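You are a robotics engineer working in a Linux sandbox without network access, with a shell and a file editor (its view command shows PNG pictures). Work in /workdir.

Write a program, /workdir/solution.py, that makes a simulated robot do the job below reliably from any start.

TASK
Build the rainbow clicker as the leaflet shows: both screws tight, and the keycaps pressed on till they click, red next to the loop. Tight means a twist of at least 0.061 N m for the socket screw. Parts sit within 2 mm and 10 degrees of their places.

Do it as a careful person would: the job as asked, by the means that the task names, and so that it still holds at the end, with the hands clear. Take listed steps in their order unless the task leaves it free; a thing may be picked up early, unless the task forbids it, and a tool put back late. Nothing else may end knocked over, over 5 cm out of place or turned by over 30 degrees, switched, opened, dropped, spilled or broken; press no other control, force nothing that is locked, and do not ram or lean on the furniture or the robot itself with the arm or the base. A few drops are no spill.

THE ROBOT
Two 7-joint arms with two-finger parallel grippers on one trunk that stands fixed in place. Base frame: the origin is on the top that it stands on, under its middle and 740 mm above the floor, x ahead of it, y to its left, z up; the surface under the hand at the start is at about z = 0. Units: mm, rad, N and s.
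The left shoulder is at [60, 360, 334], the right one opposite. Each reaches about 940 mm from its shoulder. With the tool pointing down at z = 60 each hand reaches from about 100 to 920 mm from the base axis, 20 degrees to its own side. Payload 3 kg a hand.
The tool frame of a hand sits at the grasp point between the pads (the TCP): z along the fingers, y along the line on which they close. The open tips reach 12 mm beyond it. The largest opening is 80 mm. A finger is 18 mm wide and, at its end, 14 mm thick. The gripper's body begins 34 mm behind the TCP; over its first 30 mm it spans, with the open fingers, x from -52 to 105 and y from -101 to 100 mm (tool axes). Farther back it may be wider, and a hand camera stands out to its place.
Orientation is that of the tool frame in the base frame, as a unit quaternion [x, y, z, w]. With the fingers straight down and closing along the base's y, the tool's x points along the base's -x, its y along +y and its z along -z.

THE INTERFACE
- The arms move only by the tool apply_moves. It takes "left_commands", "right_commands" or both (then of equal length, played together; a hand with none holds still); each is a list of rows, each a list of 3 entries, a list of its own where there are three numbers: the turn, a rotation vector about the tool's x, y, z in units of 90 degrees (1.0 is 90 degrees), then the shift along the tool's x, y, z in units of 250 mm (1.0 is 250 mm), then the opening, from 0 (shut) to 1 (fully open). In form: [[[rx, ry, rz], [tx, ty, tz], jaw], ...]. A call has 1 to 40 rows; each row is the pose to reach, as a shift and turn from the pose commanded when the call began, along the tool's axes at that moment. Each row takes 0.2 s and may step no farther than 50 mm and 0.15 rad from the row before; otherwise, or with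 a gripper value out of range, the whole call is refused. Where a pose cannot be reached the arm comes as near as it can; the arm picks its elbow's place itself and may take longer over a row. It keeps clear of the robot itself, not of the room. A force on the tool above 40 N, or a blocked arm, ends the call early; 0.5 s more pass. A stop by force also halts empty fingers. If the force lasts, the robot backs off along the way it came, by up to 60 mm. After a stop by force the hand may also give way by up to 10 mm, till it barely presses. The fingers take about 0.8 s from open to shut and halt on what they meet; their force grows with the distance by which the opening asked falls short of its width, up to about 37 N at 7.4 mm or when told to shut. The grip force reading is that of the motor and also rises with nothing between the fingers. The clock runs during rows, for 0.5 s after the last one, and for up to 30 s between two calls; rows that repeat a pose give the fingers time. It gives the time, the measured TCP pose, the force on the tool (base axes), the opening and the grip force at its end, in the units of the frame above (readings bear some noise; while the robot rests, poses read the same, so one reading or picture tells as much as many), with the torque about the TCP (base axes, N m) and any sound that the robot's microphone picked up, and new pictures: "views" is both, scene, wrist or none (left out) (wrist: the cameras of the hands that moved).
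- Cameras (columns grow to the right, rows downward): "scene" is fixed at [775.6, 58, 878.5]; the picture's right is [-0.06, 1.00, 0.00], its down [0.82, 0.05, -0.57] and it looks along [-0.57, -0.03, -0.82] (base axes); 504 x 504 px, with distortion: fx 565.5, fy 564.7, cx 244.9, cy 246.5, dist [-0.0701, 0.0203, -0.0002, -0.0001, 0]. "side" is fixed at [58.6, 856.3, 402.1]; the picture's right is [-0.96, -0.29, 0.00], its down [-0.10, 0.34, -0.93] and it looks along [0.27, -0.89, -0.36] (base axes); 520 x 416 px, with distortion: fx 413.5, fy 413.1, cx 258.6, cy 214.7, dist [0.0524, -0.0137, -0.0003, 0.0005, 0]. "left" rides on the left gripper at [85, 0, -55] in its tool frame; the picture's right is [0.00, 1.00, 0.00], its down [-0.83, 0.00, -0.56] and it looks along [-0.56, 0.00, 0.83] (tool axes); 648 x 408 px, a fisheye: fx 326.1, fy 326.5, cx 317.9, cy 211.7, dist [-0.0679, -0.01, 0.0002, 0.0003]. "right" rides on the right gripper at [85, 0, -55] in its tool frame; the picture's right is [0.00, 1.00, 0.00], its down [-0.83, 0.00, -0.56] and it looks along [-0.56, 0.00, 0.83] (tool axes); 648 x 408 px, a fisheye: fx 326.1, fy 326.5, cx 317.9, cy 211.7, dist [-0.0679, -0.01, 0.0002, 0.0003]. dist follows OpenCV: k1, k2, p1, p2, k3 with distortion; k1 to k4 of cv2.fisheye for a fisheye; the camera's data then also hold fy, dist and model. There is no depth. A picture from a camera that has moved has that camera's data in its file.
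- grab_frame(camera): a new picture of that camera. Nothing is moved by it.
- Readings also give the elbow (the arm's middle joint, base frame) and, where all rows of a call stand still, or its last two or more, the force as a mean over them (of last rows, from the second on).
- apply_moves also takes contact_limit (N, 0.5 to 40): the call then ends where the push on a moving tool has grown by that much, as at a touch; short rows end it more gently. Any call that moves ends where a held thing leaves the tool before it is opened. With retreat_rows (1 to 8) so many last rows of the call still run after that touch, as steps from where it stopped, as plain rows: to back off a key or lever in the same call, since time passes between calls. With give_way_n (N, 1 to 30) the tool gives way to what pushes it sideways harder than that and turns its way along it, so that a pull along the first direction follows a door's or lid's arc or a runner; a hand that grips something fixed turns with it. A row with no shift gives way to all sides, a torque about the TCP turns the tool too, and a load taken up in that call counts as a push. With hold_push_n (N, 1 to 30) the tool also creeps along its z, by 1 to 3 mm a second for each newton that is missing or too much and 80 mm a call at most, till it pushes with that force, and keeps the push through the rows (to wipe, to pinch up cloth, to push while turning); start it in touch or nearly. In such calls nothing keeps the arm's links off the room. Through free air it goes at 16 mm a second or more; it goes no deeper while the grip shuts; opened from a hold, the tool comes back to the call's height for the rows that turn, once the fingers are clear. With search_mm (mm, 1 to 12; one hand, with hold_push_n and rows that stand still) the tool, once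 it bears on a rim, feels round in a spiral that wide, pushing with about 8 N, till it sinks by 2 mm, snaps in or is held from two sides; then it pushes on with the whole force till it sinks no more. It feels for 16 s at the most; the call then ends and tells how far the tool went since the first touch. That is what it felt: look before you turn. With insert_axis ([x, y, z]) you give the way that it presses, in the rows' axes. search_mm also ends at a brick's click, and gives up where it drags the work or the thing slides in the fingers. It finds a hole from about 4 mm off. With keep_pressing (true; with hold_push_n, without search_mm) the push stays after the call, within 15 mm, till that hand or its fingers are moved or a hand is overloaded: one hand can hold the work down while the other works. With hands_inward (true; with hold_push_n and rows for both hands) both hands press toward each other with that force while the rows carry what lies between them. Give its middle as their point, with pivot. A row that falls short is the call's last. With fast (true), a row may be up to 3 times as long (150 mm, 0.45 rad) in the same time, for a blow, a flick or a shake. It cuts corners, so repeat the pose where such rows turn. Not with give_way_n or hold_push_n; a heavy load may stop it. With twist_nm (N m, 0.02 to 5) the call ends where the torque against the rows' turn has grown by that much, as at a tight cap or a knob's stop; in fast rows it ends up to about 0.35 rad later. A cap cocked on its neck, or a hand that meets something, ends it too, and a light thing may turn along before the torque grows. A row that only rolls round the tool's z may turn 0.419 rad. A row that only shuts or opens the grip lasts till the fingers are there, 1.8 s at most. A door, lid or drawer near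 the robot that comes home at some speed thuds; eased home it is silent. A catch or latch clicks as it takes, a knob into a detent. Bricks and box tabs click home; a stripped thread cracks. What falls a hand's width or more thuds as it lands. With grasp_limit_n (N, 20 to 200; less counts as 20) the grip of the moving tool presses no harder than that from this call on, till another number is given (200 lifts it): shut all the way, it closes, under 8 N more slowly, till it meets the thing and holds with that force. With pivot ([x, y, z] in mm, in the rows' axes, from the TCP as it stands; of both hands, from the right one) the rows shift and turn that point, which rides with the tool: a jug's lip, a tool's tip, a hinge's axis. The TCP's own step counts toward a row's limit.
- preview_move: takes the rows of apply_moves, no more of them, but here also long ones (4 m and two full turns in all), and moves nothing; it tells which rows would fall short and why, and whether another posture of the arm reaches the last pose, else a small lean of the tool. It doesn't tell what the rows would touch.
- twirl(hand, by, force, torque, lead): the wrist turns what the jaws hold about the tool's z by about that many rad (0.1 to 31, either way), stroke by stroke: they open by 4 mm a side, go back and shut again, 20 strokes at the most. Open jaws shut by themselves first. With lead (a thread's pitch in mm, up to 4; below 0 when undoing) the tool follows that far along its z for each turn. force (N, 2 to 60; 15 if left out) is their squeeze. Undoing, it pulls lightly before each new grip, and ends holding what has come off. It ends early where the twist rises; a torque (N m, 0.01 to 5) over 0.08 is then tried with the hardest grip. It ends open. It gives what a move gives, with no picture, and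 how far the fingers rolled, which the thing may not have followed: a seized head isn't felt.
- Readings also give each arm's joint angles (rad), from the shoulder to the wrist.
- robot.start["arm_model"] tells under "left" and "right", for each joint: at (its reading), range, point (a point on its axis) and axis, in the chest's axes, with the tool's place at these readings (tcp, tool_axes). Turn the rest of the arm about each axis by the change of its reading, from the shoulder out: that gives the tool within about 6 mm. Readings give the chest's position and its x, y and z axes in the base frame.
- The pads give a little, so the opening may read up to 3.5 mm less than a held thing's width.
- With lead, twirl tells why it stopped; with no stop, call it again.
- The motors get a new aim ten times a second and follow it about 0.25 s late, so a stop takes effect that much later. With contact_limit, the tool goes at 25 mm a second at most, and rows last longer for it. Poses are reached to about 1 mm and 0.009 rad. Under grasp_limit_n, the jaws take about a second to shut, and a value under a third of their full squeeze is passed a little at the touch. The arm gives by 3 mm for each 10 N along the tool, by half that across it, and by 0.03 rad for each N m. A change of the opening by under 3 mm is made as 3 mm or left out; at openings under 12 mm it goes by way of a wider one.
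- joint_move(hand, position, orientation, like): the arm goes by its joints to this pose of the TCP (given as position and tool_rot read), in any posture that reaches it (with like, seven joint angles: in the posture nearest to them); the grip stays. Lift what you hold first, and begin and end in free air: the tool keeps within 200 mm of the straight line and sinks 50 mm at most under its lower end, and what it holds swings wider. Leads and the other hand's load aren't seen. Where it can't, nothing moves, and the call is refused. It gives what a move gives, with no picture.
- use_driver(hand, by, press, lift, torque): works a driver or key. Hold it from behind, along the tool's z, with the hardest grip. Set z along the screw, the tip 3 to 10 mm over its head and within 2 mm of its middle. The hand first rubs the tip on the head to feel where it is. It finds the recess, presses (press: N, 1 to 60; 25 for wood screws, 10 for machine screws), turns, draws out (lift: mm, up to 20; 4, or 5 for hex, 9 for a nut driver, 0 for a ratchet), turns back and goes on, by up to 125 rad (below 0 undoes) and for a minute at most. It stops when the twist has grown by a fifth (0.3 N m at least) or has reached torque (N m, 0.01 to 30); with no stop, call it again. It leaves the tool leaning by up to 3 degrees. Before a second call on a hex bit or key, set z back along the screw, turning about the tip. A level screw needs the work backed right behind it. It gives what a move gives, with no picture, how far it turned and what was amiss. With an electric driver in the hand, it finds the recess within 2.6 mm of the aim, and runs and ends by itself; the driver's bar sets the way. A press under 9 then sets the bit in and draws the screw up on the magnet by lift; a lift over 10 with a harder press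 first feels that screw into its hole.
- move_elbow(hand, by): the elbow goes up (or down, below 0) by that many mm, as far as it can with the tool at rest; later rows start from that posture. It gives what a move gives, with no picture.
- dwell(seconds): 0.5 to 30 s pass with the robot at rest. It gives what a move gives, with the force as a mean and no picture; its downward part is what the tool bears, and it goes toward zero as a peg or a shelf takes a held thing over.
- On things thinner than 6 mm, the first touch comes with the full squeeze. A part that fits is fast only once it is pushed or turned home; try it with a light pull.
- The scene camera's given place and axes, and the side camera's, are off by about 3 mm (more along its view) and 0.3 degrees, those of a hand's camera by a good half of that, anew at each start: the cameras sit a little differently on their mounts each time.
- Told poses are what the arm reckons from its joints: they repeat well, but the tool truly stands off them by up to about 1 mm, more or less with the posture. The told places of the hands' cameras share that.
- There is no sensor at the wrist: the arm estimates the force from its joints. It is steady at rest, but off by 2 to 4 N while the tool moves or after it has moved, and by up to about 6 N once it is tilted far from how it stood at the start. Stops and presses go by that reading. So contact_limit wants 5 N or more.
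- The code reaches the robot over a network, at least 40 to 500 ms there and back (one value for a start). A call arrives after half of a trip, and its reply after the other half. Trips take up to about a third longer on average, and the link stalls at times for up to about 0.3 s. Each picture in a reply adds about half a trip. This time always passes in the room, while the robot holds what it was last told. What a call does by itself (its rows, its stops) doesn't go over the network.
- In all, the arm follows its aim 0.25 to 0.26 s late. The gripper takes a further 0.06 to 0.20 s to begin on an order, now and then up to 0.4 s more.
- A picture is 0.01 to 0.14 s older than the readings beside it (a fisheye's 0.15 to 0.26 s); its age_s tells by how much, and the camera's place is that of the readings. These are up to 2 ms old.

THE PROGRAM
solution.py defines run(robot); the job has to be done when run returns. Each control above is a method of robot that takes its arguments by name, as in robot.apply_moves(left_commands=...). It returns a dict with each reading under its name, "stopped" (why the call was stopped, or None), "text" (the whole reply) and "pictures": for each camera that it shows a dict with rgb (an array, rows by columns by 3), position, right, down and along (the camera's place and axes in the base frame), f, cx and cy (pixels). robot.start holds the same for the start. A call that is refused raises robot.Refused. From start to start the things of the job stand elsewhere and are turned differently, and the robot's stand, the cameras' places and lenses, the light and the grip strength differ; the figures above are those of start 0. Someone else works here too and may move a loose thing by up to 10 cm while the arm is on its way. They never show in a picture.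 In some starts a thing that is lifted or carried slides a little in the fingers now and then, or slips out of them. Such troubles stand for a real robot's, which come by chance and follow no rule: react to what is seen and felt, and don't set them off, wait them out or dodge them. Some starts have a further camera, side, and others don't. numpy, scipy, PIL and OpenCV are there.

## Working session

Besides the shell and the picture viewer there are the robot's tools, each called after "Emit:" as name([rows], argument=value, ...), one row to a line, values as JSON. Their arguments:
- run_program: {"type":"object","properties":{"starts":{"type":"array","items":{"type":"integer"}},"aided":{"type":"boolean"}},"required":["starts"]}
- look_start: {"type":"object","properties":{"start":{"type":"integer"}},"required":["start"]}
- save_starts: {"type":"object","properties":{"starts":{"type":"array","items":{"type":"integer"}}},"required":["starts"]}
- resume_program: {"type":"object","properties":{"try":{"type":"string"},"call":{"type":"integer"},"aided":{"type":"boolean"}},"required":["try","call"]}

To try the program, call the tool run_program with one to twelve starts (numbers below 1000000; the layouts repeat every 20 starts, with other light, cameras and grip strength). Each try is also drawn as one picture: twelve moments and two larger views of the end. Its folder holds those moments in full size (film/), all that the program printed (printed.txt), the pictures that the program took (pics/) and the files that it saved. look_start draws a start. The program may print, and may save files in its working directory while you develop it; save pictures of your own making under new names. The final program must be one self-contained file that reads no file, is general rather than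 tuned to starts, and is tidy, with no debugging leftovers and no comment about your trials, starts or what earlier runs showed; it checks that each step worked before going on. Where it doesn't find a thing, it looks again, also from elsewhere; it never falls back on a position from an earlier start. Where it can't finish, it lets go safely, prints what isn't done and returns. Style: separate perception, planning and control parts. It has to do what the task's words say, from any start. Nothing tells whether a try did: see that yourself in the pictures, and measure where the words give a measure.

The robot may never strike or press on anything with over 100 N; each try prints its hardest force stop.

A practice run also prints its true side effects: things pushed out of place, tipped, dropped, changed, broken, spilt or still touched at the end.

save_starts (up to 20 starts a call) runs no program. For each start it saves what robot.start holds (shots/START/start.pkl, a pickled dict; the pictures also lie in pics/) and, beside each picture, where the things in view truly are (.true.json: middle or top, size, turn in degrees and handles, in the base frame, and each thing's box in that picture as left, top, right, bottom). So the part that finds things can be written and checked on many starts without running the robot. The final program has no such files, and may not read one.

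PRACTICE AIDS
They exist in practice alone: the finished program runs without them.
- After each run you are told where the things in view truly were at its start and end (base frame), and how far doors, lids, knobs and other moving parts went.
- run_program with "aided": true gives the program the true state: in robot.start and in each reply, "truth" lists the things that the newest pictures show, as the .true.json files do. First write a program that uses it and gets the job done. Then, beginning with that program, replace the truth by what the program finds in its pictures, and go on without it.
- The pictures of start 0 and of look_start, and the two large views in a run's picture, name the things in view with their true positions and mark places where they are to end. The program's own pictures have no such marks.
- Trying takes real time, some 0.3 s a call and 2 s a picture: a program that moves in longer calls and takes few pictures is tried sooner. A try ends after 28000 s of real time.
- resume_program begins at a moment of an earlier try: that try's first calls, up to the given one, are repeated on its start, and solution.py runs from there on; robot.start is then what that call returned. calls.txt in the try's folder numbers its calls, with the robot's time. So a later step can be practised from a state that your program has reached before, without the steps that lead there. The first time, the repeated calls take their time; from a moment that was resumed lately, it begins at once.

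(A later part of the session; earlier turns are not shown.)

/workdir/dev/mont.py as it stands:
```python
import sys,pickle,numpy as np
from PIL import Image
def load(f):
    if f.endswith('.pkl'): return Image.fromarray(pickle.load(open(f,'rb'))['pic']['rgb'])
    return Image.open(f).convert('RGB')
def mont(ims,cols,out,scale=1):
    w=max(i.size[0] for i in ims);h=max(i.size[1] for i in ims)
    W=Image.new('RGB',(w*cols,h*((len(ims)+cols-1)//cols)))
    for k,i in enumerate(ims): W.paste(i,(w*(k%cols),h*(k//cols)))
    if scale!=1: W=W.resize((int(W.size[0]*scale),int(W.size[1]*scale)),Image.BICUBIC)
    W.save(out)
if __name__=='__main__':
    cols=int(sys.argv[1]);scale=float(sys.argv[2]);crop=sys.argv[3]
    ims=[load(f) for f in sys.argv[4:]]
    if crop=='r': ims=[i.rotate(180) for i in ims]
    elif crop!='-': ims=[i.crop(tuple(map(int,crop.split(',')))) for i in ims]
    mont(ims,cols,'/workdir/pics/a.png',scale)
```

Emit:
run_program(starts=[0,1,2,5,7,8,10,12,13,16,18,19], aided=true)

```text
start 0: the program ran to its end; ended at 25 s after 17 calls; force stops 0; side effects: none; picture: runs/013_start0/film.png
truly, at the start (base frame, mm): key switch middle [167.0, 190.0, 7.0], turned 40.0 degrees; key switch middle [200.0, 234.0, 17.0], turned 102.0 degrees; key switch middle [284.0, 280.0, 17.0], turned -49.0 degrees; key switch middle [480.0, 0.0, 9.0], turned -30.0 degrees; key switch middle [438.0, 57.0, 17.0], turned -90.0 degrees; key switch middle [205.0, 395.0, 9.0], turned 9.0 degrees; top plate middle [362.0, 36.0, 20.0], turned -85.0 degrees; keycap middle [354.0, -165.0, 14.0], turned -75.0 degrees; keycap middle [164.0, -239.0, 6.0], turned 135.0 degrees; keycap middle [382.0, -122.0, 14.0], turned 134.0 degrees; keycap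 middle [310.0, -105.0, 14.0], turned 29.0 degrees; keycap middle [358.0, -210.0, 14.0], turned -68.0 degrees; keycap middle [224.0, -198.0, 12.0], turned -34.0 degrees; socket screw middle [378.0, 210.0, 11.0], turned -95.0 degrees; socket screw middle [403.0, 140.0, 11.0], turned -94.0 degrees; hex screwdriver middle [427.0, -194.0, 60.0], turned -85.0 degrees
truly, at the end (base frame, mm): key switch middle [167.0, 190.0, 7.0], turned 40.0 degrees; key switch middle [200.0, 234.0, 17.0], turned 102.0 degrees; key switch middle [284.0, 280.0, 17.0], turned -49.0 degrees; key switch middle [480.0, 0.0, 9.0], turned -30.0 degrees; key switch middle [438.0, 57.0, 17.0], turned -90.0 degrees; key switch middle [205.0, 395.0, 9.0], turned 9.0 degrees; top plate middle [362.0, 36.0, 20.0], turned -85.0 degrees; keycap middle [354.0, -165.0, 14.0], turned -75.0 degrees; keycap middle [164.0, -239.0, 6.0], turned 135.0 degrees; keycap middle [382.0, -122.0, 14.0], turned 134.0 degrees; keycap middle [310.0, -105.0, 14.0], turned 29.0 degrees; keycap middle [358.0, -210.0, 14.0], turned -68.0 degrees; keycap middle [224.0, -198.0, 12.0], turned -34.0 degrees; socket screw middle [378.0, 210.0, 11.0], turned -95.0 degrees; socket screw middle [403.0, 140.0, 11.0], turned -94.0 degrees; hex screwdriver middle [427.0, -194.0, 60.0], turned -85.0 degrees

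start 1: the program ran to its end; ended at 24 s after 17 calls; force stops 0; side effects: none; picture: runs/013_start1/film.png
truly, at the start (base frame, mm): key switch middle [174.0, 74.0, 4.0], turned -131.0 degrees; key switch middle [125.0, 240.0, 4.0], turned -46.0 degrees; key switch middle [285.0, 281.0, 1.0], turned -85.0 degrees; key switch middle [405.0, -86.0, 12.0], turned -108.0 degrees; key switch middle [312.0, 118.0, 12.0], turned -81.0 degrees; key switch middle [240.0, 215.0, 12.0], turned 101.0 degrees; top plate middle [338.0, -17.0, 15.0], turned -93.0 degrees; keycap middle [302.0, -215.0, 9.0], turned -83.0 degrees; keycap middle [155.0, -286.0, 1.0], turned 3.0 degrees; keycap middle [305.0, -170.0, 9.0], turned -90.0 degrees; keycap middle [76.0, -53.0, 1.0], turned -117.0 degrees; keycap middle [300.0, -260.0, 9.0], turned -76.0 degrees; keycap middle [257.0, -236.0, 9.0], turned 173.0 degrees; socket screw middle [402.0, 126.0, 6.0], turned -102.0 degrees; socket screw middle [380.0, 95.0, 6.0], turned -68.0 degrees; clicker leaflet middle [581.0, 72.0, 127.0], turned -98.0 degrees
truly, at the end (base frame, mm): key switch middle [174.0, 74.0, 4.0], turned -131.0 degrees; key switch middle [125.0, 240.0, 4.0], turned -46.0 degrees; key switch middle [285.0, 281.0, 1.0], turned -85.0 degrees; key switch middle [405.0, -86.0, 12.0], turned -108.0 degrees; key switch middle [312.0, 118.0, 12.0], turned -81.0 degrees; key switch middle [240.0, 215.0, 12.0], turned 101.0 degrees; top plate middle [338.0, -17.0, 15.0], turned -93.0 degrees; keycap middle [302.0, -215.0, 9.0], turned -83.0 degrees; keycap middle [155.0, -286.0, 1.0], turned 3.0 degrees; keycap middle [305.0, -170.0, 9.0], turned -90.0 degrees; keycap middle [76.0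, -53.0, 1.0], turned -117.0 degrees; keycap middle [300.0, -260.0, 9.0], turned -76.0 degrees; keycap middle [257.0, -236.0, 9.0], turned 173.0 degrees; socket screw middle [402.0, 126.0, 6.0], turned -102.0 degrees; socket screw middle [380.0, 95.0, 6.0], turned -68.0 degrees; hex screwdriver middle [370.0, -254.0, 55.0], turned -93.0 degrees

start 2: the program ran to its end; ended at 26 s after 17 calls; force stops 0; side effects: none; picture: runs/013_start2/film.png
truly, at the start (base frame, mm): key switch middle [175.0, 190.0, 7.0], turned -114.0 degrees; key switch middle [304.0, 190.0, 7.0], turned 92.0 degrees; key switch middle [191.0, 51.0, 15.0], turned -11.0 degrees; key switch middle [388.0, 66.0, 15.0], turned -24.0 degrees; key switch middle [383.0, -74.0, 15.0], turned 68.0 degrees; key switch middle [49.0, 98.0, 7.0], turned 150.0 degrees; top plate middle [342.0, -128.0, 17.0], turned -85.0 degrees; keycap middle [362.0, -315.0, 12.0], turned -133.0 degrees; keycap middle [196.0, -377.0, 4.0], turned -39.0 degrees; keycap middle [346.0, -275.0, 12.0], turned -158.0 degrees; keycap middle [275.0, -289.0, 12.0], turned -103.0 degrees; keycap middle [356.0, -404.0, 9.0], turned 6.0 degrees; keycap middle [214.0, -314.0, 12.0], turned -115.0 degrees; socket screw middle [439.0, 76.0, 0.0], turned 56.0 degrees; socket screw middle [410.0, 27.0, 8.0], turned -146.0 degrees; hex screwdriver middle [406.0, -359.0, 58.0], turned -85.0 degrees
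truly, at the end (base frame, mm): key switch middle [175.0, 190.0, 7.0], turned -114.0 degrees; key switch middle [304.0, 190.0, 7.0], turned 92.0 degrees; key switch middle [191.0, 51.0, 15.0], turned -11.0 degrees; key switch middle [388.0, 66.0, 15.0], turned -24.0 degrees; key switch middle [383.0, -74.0, 15.0], turned 68.0 degrees; key switch middle [49.0, 98.0, 7.0], turned 150.0 degrees; top plate middle [342.0, -128.0, 17.0], turned -85.0 degrees; keycap middle [362.0, -315.0, 12.0], turned -133.0 degrees; keycap middle [196.0, -377.0, 4.0], turned -39.0 degrees; keycap middle [346.0, -275.0, 12.0], turned -158.0 degrees; keycap middle [275.0, -289.0, 12.0], turned -103.0 degrees; keycap middle [356.0, -404.0, 9.0], turned 6.0 degrees; keycap middle [214.0, -314.0, 12.0], turned -115.0 degrees; socket screw middle [439.0, 76.0, 0.0], turned 56.0 degrees; socket screw middle [410.0, 27.0, 8.0], turned -146.0 degrees; clicker leaflet middle [587.0, -101.0, 130.0], turned -86.0 degrees

start 5: the program ran to its end; ended at 25 s after 17 calls; force stops 0; side effects: none; picture: runs/013_start5/film.png
truly, at the start (base frame, mm): key switch middle [278.0, 343.0, 5.0], turned 19.0 degrees; key switch middle [302.0, 405.0, 7.0], turned 63.0 degrees; key switch middle [101.0, 191.0, 7.0], turned -158.0 degrees; key switch middle [498.0, 228.0, 4.0], turned 136.0 degrees; key switch middle [417.0, 96.0, 15.0], turned 159.0 degrees; key switch middle [175.0, 202.0, 7.0], turned -62.0 degrees; top plate middle [362.0, 41.0, 18.0], turned -97.0 degrees; keycap middle [314.0, -155.0, 12.0], turned -87.0 degrees; keycap middle [226.0, -238.0, 4.0], turned -97.0 degrees; keycap middle [319.0, -110.0, 12.0], turned -94.0 degrees; keycap middle [283.0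, -94.0, 12.0], turned 165.0 degrees; keycap middle [298.0, -242.0, 4.0], turned 131.0 degrees; keycap middle [174.0, -195.0, 9.0], turned -119.0 degrees; socket screw middle [401.0, 227.0, 9.0], turned -27.0 degrees; socket screw middle [418.0, 168.0, 9.0], turned -129.0 degrees; clicker leaflet middle [582.0, -71.0, 130.0], turned -94.0 degrees
truly, at the end (base frame, mm): key switch middle [278.0, 343.0, 5.0], turned 19.0 degrees; key switch middle [302.0, 405.0, 7.0], turned 63.0 degrees; key switch middle [101.0, 191.0, 7.0], turned -158.0 degrees; key switch middle [498.0, 228.0, 4.0], turned 136.0 degrees; key switch middle [417.0, 96.0, 15.0], turned 159.0 degrees; key switch middle [175.0, 202.0, 7.0], turned -62.0 degrees; top plate middle [362.0, 41.0, 18.0], turned -97.0 degrees; keycap middle [314.0, -155.0, 12.0], turned -87.0 degrees; keycap middle [226.0, -238.0, 4.0], turned -97.0 degrees; keycap middle [319.0, -110.0, 12.0], turned -94.0 degrees; keycap middle [283.0, -94.0, 12.0], turned 165.0 degrees; keycap middle [298.0, -242.0, 4.0], turned 131.0 degrees; keycap middle [174.0, -195.0, 9.0], turned -119.0 degrees; socket screw middle [401.0, 227.0, 9.0], turned -27.0 degrees; socket screw middle [418.0, 168.0, 9.0], turned -129.0 degrees; hex screwdriver middle [380.0, -198.0, 58.0], turned -97.0 degrees

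start 7: the program ran to its end; ended at 21 s after 17 calls; force stops 0; side effects: none; picture: runs/013_start7/film.png
truly, at the start (base frame, mm): key switch middle [241.0, 243.0, 17.0], turned -72.0 degrees; key switch middle [288.0, 385.0, 9.0], turned 133.0 degrees; key switch middle [179.0, 222.0, 6.0], turned -111.0 degrees; key switch middle [461.0, 65.0, 6.0], turned -15.0 degrees; key switch middle [455.0, 25.0, 6.0], turned 46.0 degrees; key switch middle [248.0, 374.0, 9.0], turned -175.0 degrees; top plate middle [339.0, 28.0, 19.0], turned -94.0 degrees; keycap middle [290.0, -170.0, 14.0], turned -85.0 degrees; keycap middle [239.0, -241.0, 11.0], turned -9.0 degrees; keycap middle [303.0, -125.0, 14.0], turned -91.0 degrees; keycap middle [180.0, -144.0, 14.0], turned 52.0 degrees; keycap middle [284.0, -245.0, 12.0], turned -49.0 degrees; keycap middle [244.0, -166.0, 14.0], turned -105.0 degrees; socket screw middle [415.0, 251.0, 11.0], turned -149.0 degrees; socket screw middle [349.0, 209.0, 11.0], turned -92.0 degrees; hex screwdriver middle [366.0, -210.0, 60.0], turned -94.0 degrees
truly, at the end (base frame, mm): key switch middle [241.0, 243.0, 17.0], turned -72.0 degrees; key switch middle [288.0, 385.0, 9.0], turned 133.0 degrees; key switch middle [179.0, 222.0, 6.0], turned -111.0 degrees; key switch middle [461.0, 65.0, 6.0], turned -15.0 degrees; key switch middle [455.0, 25.0, 6.0], turned 46.0 degrees; key switch middle [248.0, 374.0, 9.0], turned -175.0 degrees; top plate middle [339.0, 28.0, 19.0], turned -94.0 degrees; keycap middle [290.0, -170.0, 14.0], turned -85.0 degrees; keycap middle [239.0, -241.0, 11.0], turned -9.0 degrees; keycap middle [303.0, -125.0, 14.0], turned -91.0 degrees; keycap middle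 [180.0, -144.0, 14.0], turned 52.0 degrees; keycap middle [284.0, -245.0, 12.0], turned -49.0 degrees; keycap middle [244.0, -166.0, 14.0], turned -105.0 degrees; socket screw middle [415.0, 251.0, 11.0], turned -149.0 degrees; socket screw middle [349.0, 209.0, 11.0], turned -92.0 degrees; hex screwdriver middle [366.0, -210.0, 60.0], turned -94.0 degrees

start 8: the program ran to its end; ended at 31 s after 17 calls; force stops 0; side effects: none; picture: runs/013_start8/film.png
truly, at the start (base frame, mm): key switch middle [233.0, 154.0, 15.0], turned -14.0 degrees; key switch middle [234.0, 373.0, 7.0], turned 122.0 degrees; key switch middle [254.0, 261.0, 15.0], turned 86.0 degrees; key switch middle [442.0, -34.0, 15.0], turned -94.0 degrees; key switch middle [423.0, 106.0, 15.0], turned 152.0 degrees; key switch middle [271.0, 213.0, 15.0], turned 87.0 degrees; top plate middle [360.0, 49.0, 18.0], turned -93.0 degrees; keycap middle [325.0, -129.0, 12.0], turned 141.0 degrees; keycap middle [189.0, -209.0, 9.0], turned -94.0 degrees; keycap middle [341.0, -91.0, 12.0], turned 87.0 degrees; keycap middle [253.0, -79.0, 12.0], turned -23.0 degrees; keycap middle [342.0, -208.0, 12.0], turned -36.0 degrees; keycap middle [194.0, -125.0, 10.0], turned 168.0 degrees; socket screw middle [530.0, 253.0, 1.0], turned 73.0 degrees; socket screw middle [483.0, 228.0, 1.0], turned -120.0 degrees; hex screwdriver middle [392.0, -189.0, 58.0], turned -93.0 degrees
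truly, at the end (base frame, mm): key switch middle [233.0, 154.0, 15.0], turned -14.0 degrees; key switch middle [234.0, 373.0, 7.0], turned 122.0 degrees; key switch middle [254.0, 261.0, 15.0], turned 86.0 degrees; key switch middle [442.0, -34.0, 15.0], turned -94.0 degrees; key switch middle [423.0, 106.0, 15.0], turned 152.0 degrees; key switch middle [271.0, 213.0, 15.0], turned 87.0 degrees; top plate middle [360.0, 49.0, 18.0], turned -93.0 degrees; keycap middle [325.0, -129.0, 12.0], turned 141.0 degrees; keycap middle [189.0, -209.0, 9.0], turned -94.0 degrees; keycap middle [341.0, -91.0, 12.0], turned 87.0 degrees; keycap middle [253.0, -79.0, 12.0], turned -23.0 degrees; keycap middle [342.0, -208.0, 12.0], turned -36.0 degrees; keycap middle [194.0, -125.0, 10.0], turned 168.0 degrees; socket screw middle [530.0, 253.0, 1.0], turned 73.0 degrees; socket screw middle [483.0, 228.0, 1.0], turned -120.0 degrees; hex screwdriver middle [392.0, -189.0, 58.0], turned -93.0 degrees

start 10: the program ran to its end; ended at 26 s after 17 calls; force stops 0; side effects: none; picture: runs/013_start10/film.png
truly, at the start (base frame, mm): key switch middle [166.0, 164.0, 4.0], turned 50.0 degrees; key switch middle [169.0, 309.0, 1.0], turned -73.0 degrees; key switch middle [196.0, 362.0, 1.0], turned -121.0 degrees; key switch middle [438.0, 31.0, 1.0], turned 154.0 degrees; key switch middle [433.0, 114.0, 1.0], turned 127.0 degrees; key switch middle [149.0, 259.0, -3.0], turned -135.0 degrees; top plate middle [336.0, 38.0, 11.0], turned -86.0 degrees; keycap middle [324.0, -164.0, 6.0], turned -76.0 degrees; keycap middle [248.0, -230.0, 6.0], turned -76.0 degrees; keycap middle [321.0, -119.0, 6.0], turned -83.0 degrees; keycap middle [222.0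, -152.0, 6.0], turned -74.0 degrees; keycap middle [336.0, -238.0, 4.0], turned -160.0 degrees; keycap middle [132.0, -121.0, -2.0], turned -162.0 degrees; socket screw middle [327.0, 257.0, 2.0], turned 167.0 degrees; socket screw middle [423.0, 177.0, -2.0], turned 10.0 degrees; hex screwdriver middle [397.0, -194.0, 52.0], turned -86.0 degrees
truly, at the end (base frame, mm): key switch middle [166.0, 164.0, 4.0], turned 50.0 degrees; key switch middle [169.0, 309.0, 1.0], turned -73.0 degrees; key switch middle [196.0, 362.0, 1.0], turned -121.0 degrees; key switch middle [438.0, 31.0, 1.0], turned 154.0 degrees; key switch middle [433.0, 114.0, 1.0], turned 127.0 degrees; key switch middle [149.0, 259.0, -3.0], turned -135.0 degrees; top plate middle [336.0, 38.0, 11.0], turned -86.0 degrees; keycap middle [324.0, -164.0, 6.0], turned -76.0 degrees; keycap middle [248.0, -230.0, 6.0], turned -76.0 degrees; keycap middle [321.0, -119.0, 6.0], turned -83.0 degrees; keycap middle [222.0, -152.0, 6.0], turned -74.0 degrees; keycap middle [336.0, -238.0, 4.0], turned -160.0 degrees; keycap middle [132.0, -121.0, -2.0], turned -162.0 degrees; socket screw middle [327.0, 257.0, 2.0], turned 167.0 degrees; socket screw middle [423.0, 177.0, -2.0], turned 10.0 degrees; hex screwdriver middle [397.0, -194.0, 52.0], turned -86.0 degrees

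start 12: the program ran to its end; ended at 24 s after 17 calls; force stops 0; side effects: none; picture: runs/013_start12/film.png
truly, at the start (base frame, mm): key switch middle [240.0, 358.0, 16.0], turned -2.0 degrees; key switch middle [182.0, 366.0, 16.0], turned -105.0 degrees; key switch middle [150.0, 413.0, 16.0], turned 152.0 degrees; key switch middle [405.0, 286.0, 8.0], turned 9.0 degrees; key switch middle [318.0, 16.0, 16.0], turned 34.0 degrees; key switch middle [254.0, 458.0, 8.0], turned -143.0 degrees; top plate middle [300.0, 151.0, 18.0], turned -88.0 degrees; keycap middle [282.0, -50.0, 13.0], turned -78.0 degrees; keycap middle [212.0, -110.0, 13.0], turned 163.0 degrees; keycap middle [280.0, -5.0, 13.0], turned -85.0 degrees; keycap middle [157.0, -30.0, 13.0], turned -6.0 degrees; keycap middle [292.0, -104.0, 13.0], turned -22.0 degrees; keycap middle [141.0, -113.0, 5.0], turned 33.0 degrees; socket screw middle [405.0, 337.0, 2.0], turned 148.0 degrees; socket screw middle [353.0, 243.0, 10.0], turned -41.0 degrees; hex screwdriver middle [353.0, -83.0, 59.0], turned -88.0 degrees
truly, at the end (base frame, mm): key switch middle [240.0, 358.0, 16.0], turned -2.0 degrees; key switch middle [182.0, 366.0, 16.0], turned -105.0 degrees; key switch middle [150.0, 413.0, 16.0], turned 152.0 degrees; key switch middle [405.0, 286.0, 8.0], turned 9.0 degrees; key switch middle [318.0, 16.0, 16.0], turned 34.0 degrees; key switch middle [254.0, 458.0, 8.0], turned -143.0 degrees; top plate middle [300.0, 151.0, 18.0], turned -88.0 degrees; keycap middle [282.0, -50.0, 13.0], turned -78.0 degrees; keycap middle [212.0, -110.0, 13.0], turned 163.0 degrees; keycap middle [280.0, -5.0, 13.0], turned -85.0 degrees; keycap middle [157.0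, -30.0, 13.0], turned -6.0 degrees; keycap middle [292.0, -104.0, 13.0], turned -22.0 degrees; keycap middle [141.0, -113.0, 5.0], turned 33.0 degrees; socket screw middle [405.0, 337.0, 2.0], turned 148.0 degrees; socket screw middle [353.0, 243.0, 10.0], turned -41.0 degrees; hex screwdriver middle [353.0, -83.0, 59.0], turned -88.0 degrees

start 13: the program ran to its end; ended at 23 s after 17 calls; force stops 0; side effects: none; picture: runs/013_start13/film.png
truly, at the start (base frame, mm): key switch middle [254.0, 100.0, 4.0], turned -122.0 degrees; key switch middle [283.0, 136.0, 4.0], turned 168.0 degrees; key switch middle [68.0, -97.0, 4.0], turned 9.0 degrees; key switch middle [389.0, -191.0, 12.0], turned -88.0 degrees; key switch middle [422.0, -253.0, 12.0], turned -126.0 degrees; key switch middle [104.0, 112.0, 4.0], turned 23.0 degrees; top plate middle [334.0, -187.0, 15.0], turned -89.0 degrees; keycap middle [310.0, -387.0, 9.0], turned -79.0 degrees; keycap middle [177.0, -413.0, 6.0], turned -103.0 degrees; keycap middle [310.0, -342.0, 9.0], turned -86.0 degrees; keycap middle [221.0, -332.0, 9.0], turned -23.0 degrees; keycap middle [311.0, -432.0, 9.0], turned -72.0 degrees; keycap middle [270.0, -387.0, 9.0], turned 110.0 degrees; socket screw middle [450.0, -6.0, -2.0], turned -40.0 degrees; socket screw middle [410.0, -94.0, 6.0], turned -110.0 degrees; clicker leaflet middle [583.0, -150.0, 128.0], turned -93.0 degrees
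truly, at the end (base frame, mm): key switch middle [254.0, 100.0, 4.0], turned -122.0 degrees; key switch middle [283.0, 136.0, 4.0], turned 168.0 degrees; key switch middle [68.0, -97.0, 4.0], turned 9.0 degrees; key switch middle [389.0, -191.0, 12.0], turned -88.0 degrees; key switch middle [422.0, -253.0, 12.0], turned -126.0 degrees; key switch middle [104.0, 112.0, 4.0], turned 23.0 degrees; top plate middle [334.0, -187.0, 15.0], turned -89.0 degrees; keycap middle [310.0, -387.0, 9.0], turned -79.0 degrees; keycap middle [177.0, -413.0, 6.0], turned -103.0 degrees; keycap middle [310.0, -342.0, 9.0], turned -86.0 degrees; keycap middle [221.0, -332.0, 9.0], turned -23.0 degrees; keycap middle [311.0, -432.0, 9.0], turned -72.0 degrees; keycap middle [270.0, -387.0, 9.0], turned 110.0 degrees; socket screw middle [450.0, -6.0, -2.0], turned -40.0 degrees; socket screw middle [410.0, -94.0, 6.0], turned -110.0 degrees; clicker leaflet middle [583.0, -150.0, 128.0], turned -93.0 degrees

start 16: the program ran to its end; ended at 23 s after 17 calls; force stops 0; side effects: none; picture: runs/013_start16/film.png
truly, at the start (base frame, mm): key switch middle [224.0, 315.0, 13.0], turned -134.0 degrees; key switch middle [308.0, 365.0, 5.0], turned 163.0 degrees; key switch middle [169.0, 320.0, 2.0], turned -23.0 degrees; key switch middle [424.0, 27.0, 13.0], turned -125.0 degrees; key switch middle [485.0, 145.0, 5.0], turned -25.0 degrees; key switch middle [296.0, 194.0, 13.0], turned 135.0 degrees; top plate middle [346.0, 48.0, 15.0], turned -89.0 degrees; keycap middle [323.0, -153.0, 10.0], turned -79.0 degrees; keycap middle [230.0, -209.0, 10.0], turned 171.0 degrees; keycap middle [322.0, -108.0, 10.0], turned -86.0 degrees; keycap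 middle [203.0, -138.0, 10.0], turned -165.0 degrees; keycap middle [334.0, -193.0, 10.0], turned -153.0 degrees; keycap middle [268.0, -153.0, 10.0], turned -100.0 degrees; socket screw middle [381.0, 271.0, 7.0], turned -59.0 degrees; socket screw middle [357.0, 226.0, 7.0], turned -106.0 degrees; hex screwdriver middle [393.0, -187.0, 56.0], turned -89.0 degrees
truly, at the end (base frame, mm): key switch middle [224.0, 315.0, 13.0], turned -134.0 degrees; key switch middle [308.0, 365.0, 5.0], turned 163.0 degrees; key switch middle [169.0, 320.0, 2.0], turned -23.0 degrees; key switch middle [424.0, 27.0, 13.0], turned -125.0 degrees; key switch middle [485.0, 145.0, 5.0], turned -25.0 degrees; key switch middle [296.0, 194.0, 13.0], turned 135.0 degrees; top plate middle [346.0, 48.0, 15.0], turned -89.0 degrees; keycap middle [323.0, -153.0, 10.0], turned -79.0 degrees; keycap middle [230.0, -209.0, 10.0], turned 171.0 degrees; keycap middle [322.0, -108.0, 10.0], turned -86.0 degrees; keycap middle [203.0, -138.0, 10.0], turned -165.0 degrees; keycap middle [334.0, -193.0, 10.0], turned -153.0 degrees; keycap middle [268.0, -153.0, 10.0], turned -100.0 degrees; socket screw middle [381.0, 271.0, 7.0], turned -59.0 degrees; socket screw middle [357.0, 226.0, 7.0], turned -106.0 degrees; hex screwdriver middle [393.0, -187.0, 56.0], turned -89.0 degrees

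start 18: the program ran to its end; ended at 27 s after 17 calls; force stops 0; side effects: none; picture: runs/013_start18/film.png
truly, at the start (base frame, mm): key switch middle [245.0, 196.0, 2.0], turned -68.0 degrees; key switch middle [-5.0, 74.0, 2.0], turned -16.0 degrees; key switch middle [124.0, 54.0, 10.0], turned -67.0 degrees; key switch middle [342.0, 13.0, 10.0], turned 62.0 degrees; key switch middle [371.0, -189.0, 10.0], turned 135.0 degrees; key switch middle [91.0, 219.0, 2.0], turned 56.0 degrees; top plate middle [290.0, -109.0, 13.0], turned -83.0 degrees; keycap middle [288.0, -310.0, 7.0], turned -73.0 degrees; keycap middle [180.0, -358.0, 7.0], turned -57.0 degrees; keycap middle [283.0, -266.0, 7.0], turned -80.0 degrees; keycap middle [153.0, -288.0, 5.0], turned -83.0 degrees; keycap middle [293.0, -355.0, 7.0], turned -66.0 degrees; keycap middle [234.0, -317.0, 7.0], turned -94.0 degrees; socket screw middle [350.0, 95.0, 4.0], turned -59.0 degrees; socket screw middle [276.0, 47.0, 4.0], turned -163.0 degrees; clicker leaflet middle [522.0, -121.0, 126.0], turned -87.0 degrees
truly, at the end (base frame, mm): key switch middle [245.0, 196.0, 2.0], turned -68.0 degrees; key switch middle [-5.0, 74.0, 2.0], turned -16.0 degrees; key switch middle [124.0, 54.0, 10.0], turned -67.0 degrees; key switch middle [342.0, 13.0, 10.0], turned 62.0 degrees; key switch middle [371.0, -189.0, 10.0], turned 135.0 degrees; key switch middle [91.0, 219.0, 2.0], turned 56.0 degrees; top plate middle [290.0, -109.0, 13.0], turned -83.0 degrees; keycap middle [288.0, -310.0, 7.0], turned -73.0 degrees; keycap middle [180.0, -358.0, 7.0], turned -57.0 degrees; keycap middle [283.0, -266.0, 7.0], turned -80.0 degrees; keycap middle [153.0, -288.0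, 5.0], turned -83.0 degrees; keycap middle [293.0, -355.0, 7.0], turned -66.0 degrees; keycap middle [234.0, -317.0, 7.0], turned -94.0 degrees; socket screw middle [350.0, 95.0, 4.0], turned -59.0 degrees; socket screw middle [276.0, 47.0, 4.0], turned -163.0 degrees; clicker leaflet middle [522.0, -121.0, 126.0], turned -87.0 degrees

start 19: the program ran to its end; ended at 23 s after 17 calls; force stops 0; side effects: none; picture: runs/013_start19/film.png
truly, at the start (base frame, mm): key switch middle [167.0, 113.0, 2.0], turned -107.0 degrees; key switch middle [284.0, 184.0, 10.0], turned -11.0 degrees; key switch middle [232.0, 304.0, 2.0], turned -139.0 degrees; key switch middle [431.0, -46.0, 2.0], turned 166.0 degrees; key switch middle [375.0, -10.0, 10.0], turned -19.0 degrees; key switch middle [173.0, 203.0, 2.0], turned -6.0 degrees; top plate middle [326.0, 12.0, 13.0], turned -95.0 degrees; keycap middle [307.0, -186.0, 7.0], turned -119.0 degrees; keycap middle [214.0, -269.0, -1.0], turned 127.0 degrees; keycap middle [289.0, -141.0, 7.0], turned -92.0 degrees; keycap middle [157.0, -119.0, 5.0], turned 138.0 degrees; keycap middle [285.0, -262.0, 5.0], turned 0.0 degrees; keycap middle [230.0, -181.0, 7.0], turned -106.0 degrees; socket screw middle [439.0, 230.0, 1.0], turned 24.0 degrees; socket screw middle [432.0, 72.0, -4.0], turned 150.0 degrees; hex screwdriver middle [352.0, -226.0, 53.0], turned -95.0 degrees
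truly, at the end (base frame, mm): key switch middle [167.0, 113.0, 2.0], turned -107.0 degrees; key switch middle [284.0, 184.0, 10.0], turned -11.0 degrees; key switch middle [232.0, 304.0, 2.0], turned -139.0 degrees; key switch middle [431.0, -46.0, 2.0], turned 166.0 degrees; key switch middle [375.0, -10.0, 10.0], turned -19.0 degrees; key switch middle [173.0, 203.0, 2.0], turned -6.0 degrees; top plate middle [326.0, 12.0, 13.0], turned -95.0 degrees; keycap middle [307.0, -186.0, 7.0], turned -119.0 degrees; keycap middle [214.0, -269.0, -1.0], turned 127.0 degrees; keycap middle [289.0, -141.0, 7.0], turned -92.0 degrees; keycap middle [157.0, -119.0, 5.0], turned 138.0 degrees; keycap middle [285.0, -262.0, 5.0], turned 0.0 degrees; keycap middle [230.0, -181.0, 7.0], turned -106.0 degrees; socket screw middle [439.0, 230.0, 1.0], turned 24.0 degrees; socket screw middle [432.0, 72.0, -4.0], turned 150.0 degrees; hex screwdriver middle [352.0, -226.0, 53.0], turned -95.0 degrees
```

```bash
cd /workdir; ls runs; d=$(ls -d runs/*start18 | tail -1); cat $d/log.txt; python3 dev/mont.py 3 1 r $d/sv?.pkl
```

```text
002_start19
003_start0
004_start0
005_start0
006_start0
007_start0
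008_start0
009_start0
010_start0
011_start0
012_start0
013_start0
013_start1
013_start10
013_start12
013_start13
013_start16
013_start18
013_start19
013_start2
013_start5
013_start7
013_start8
[349.7 369.7 277.4] [0.288, -0.349, -0.3, 2.538, -0.082, 1.534, 0.066]
[286.6 170.  270.4] [0.51, -0.199, -0.051, 2.485, 0.332, 1.632, 0.347]
[384.  109.7 264.1] [0.532, -0.108, 0.026, 2.344, 0.237, 1.292, 0.449]
[ 349.1 -370.4  277.9] [-0.091, -0.332, 0.066, 2.538, -0.003, 1.534, -0.042]
[ 286.1 -170.2  269. ] [0.143, -0.213, 0.309, 2.489, 0.374, 1.646, 0.297]
[ 383.6 -109.4  264.3] [0.171, -0.117, 0.38, 2.34, 0.278, 1.306, 0.408]
```

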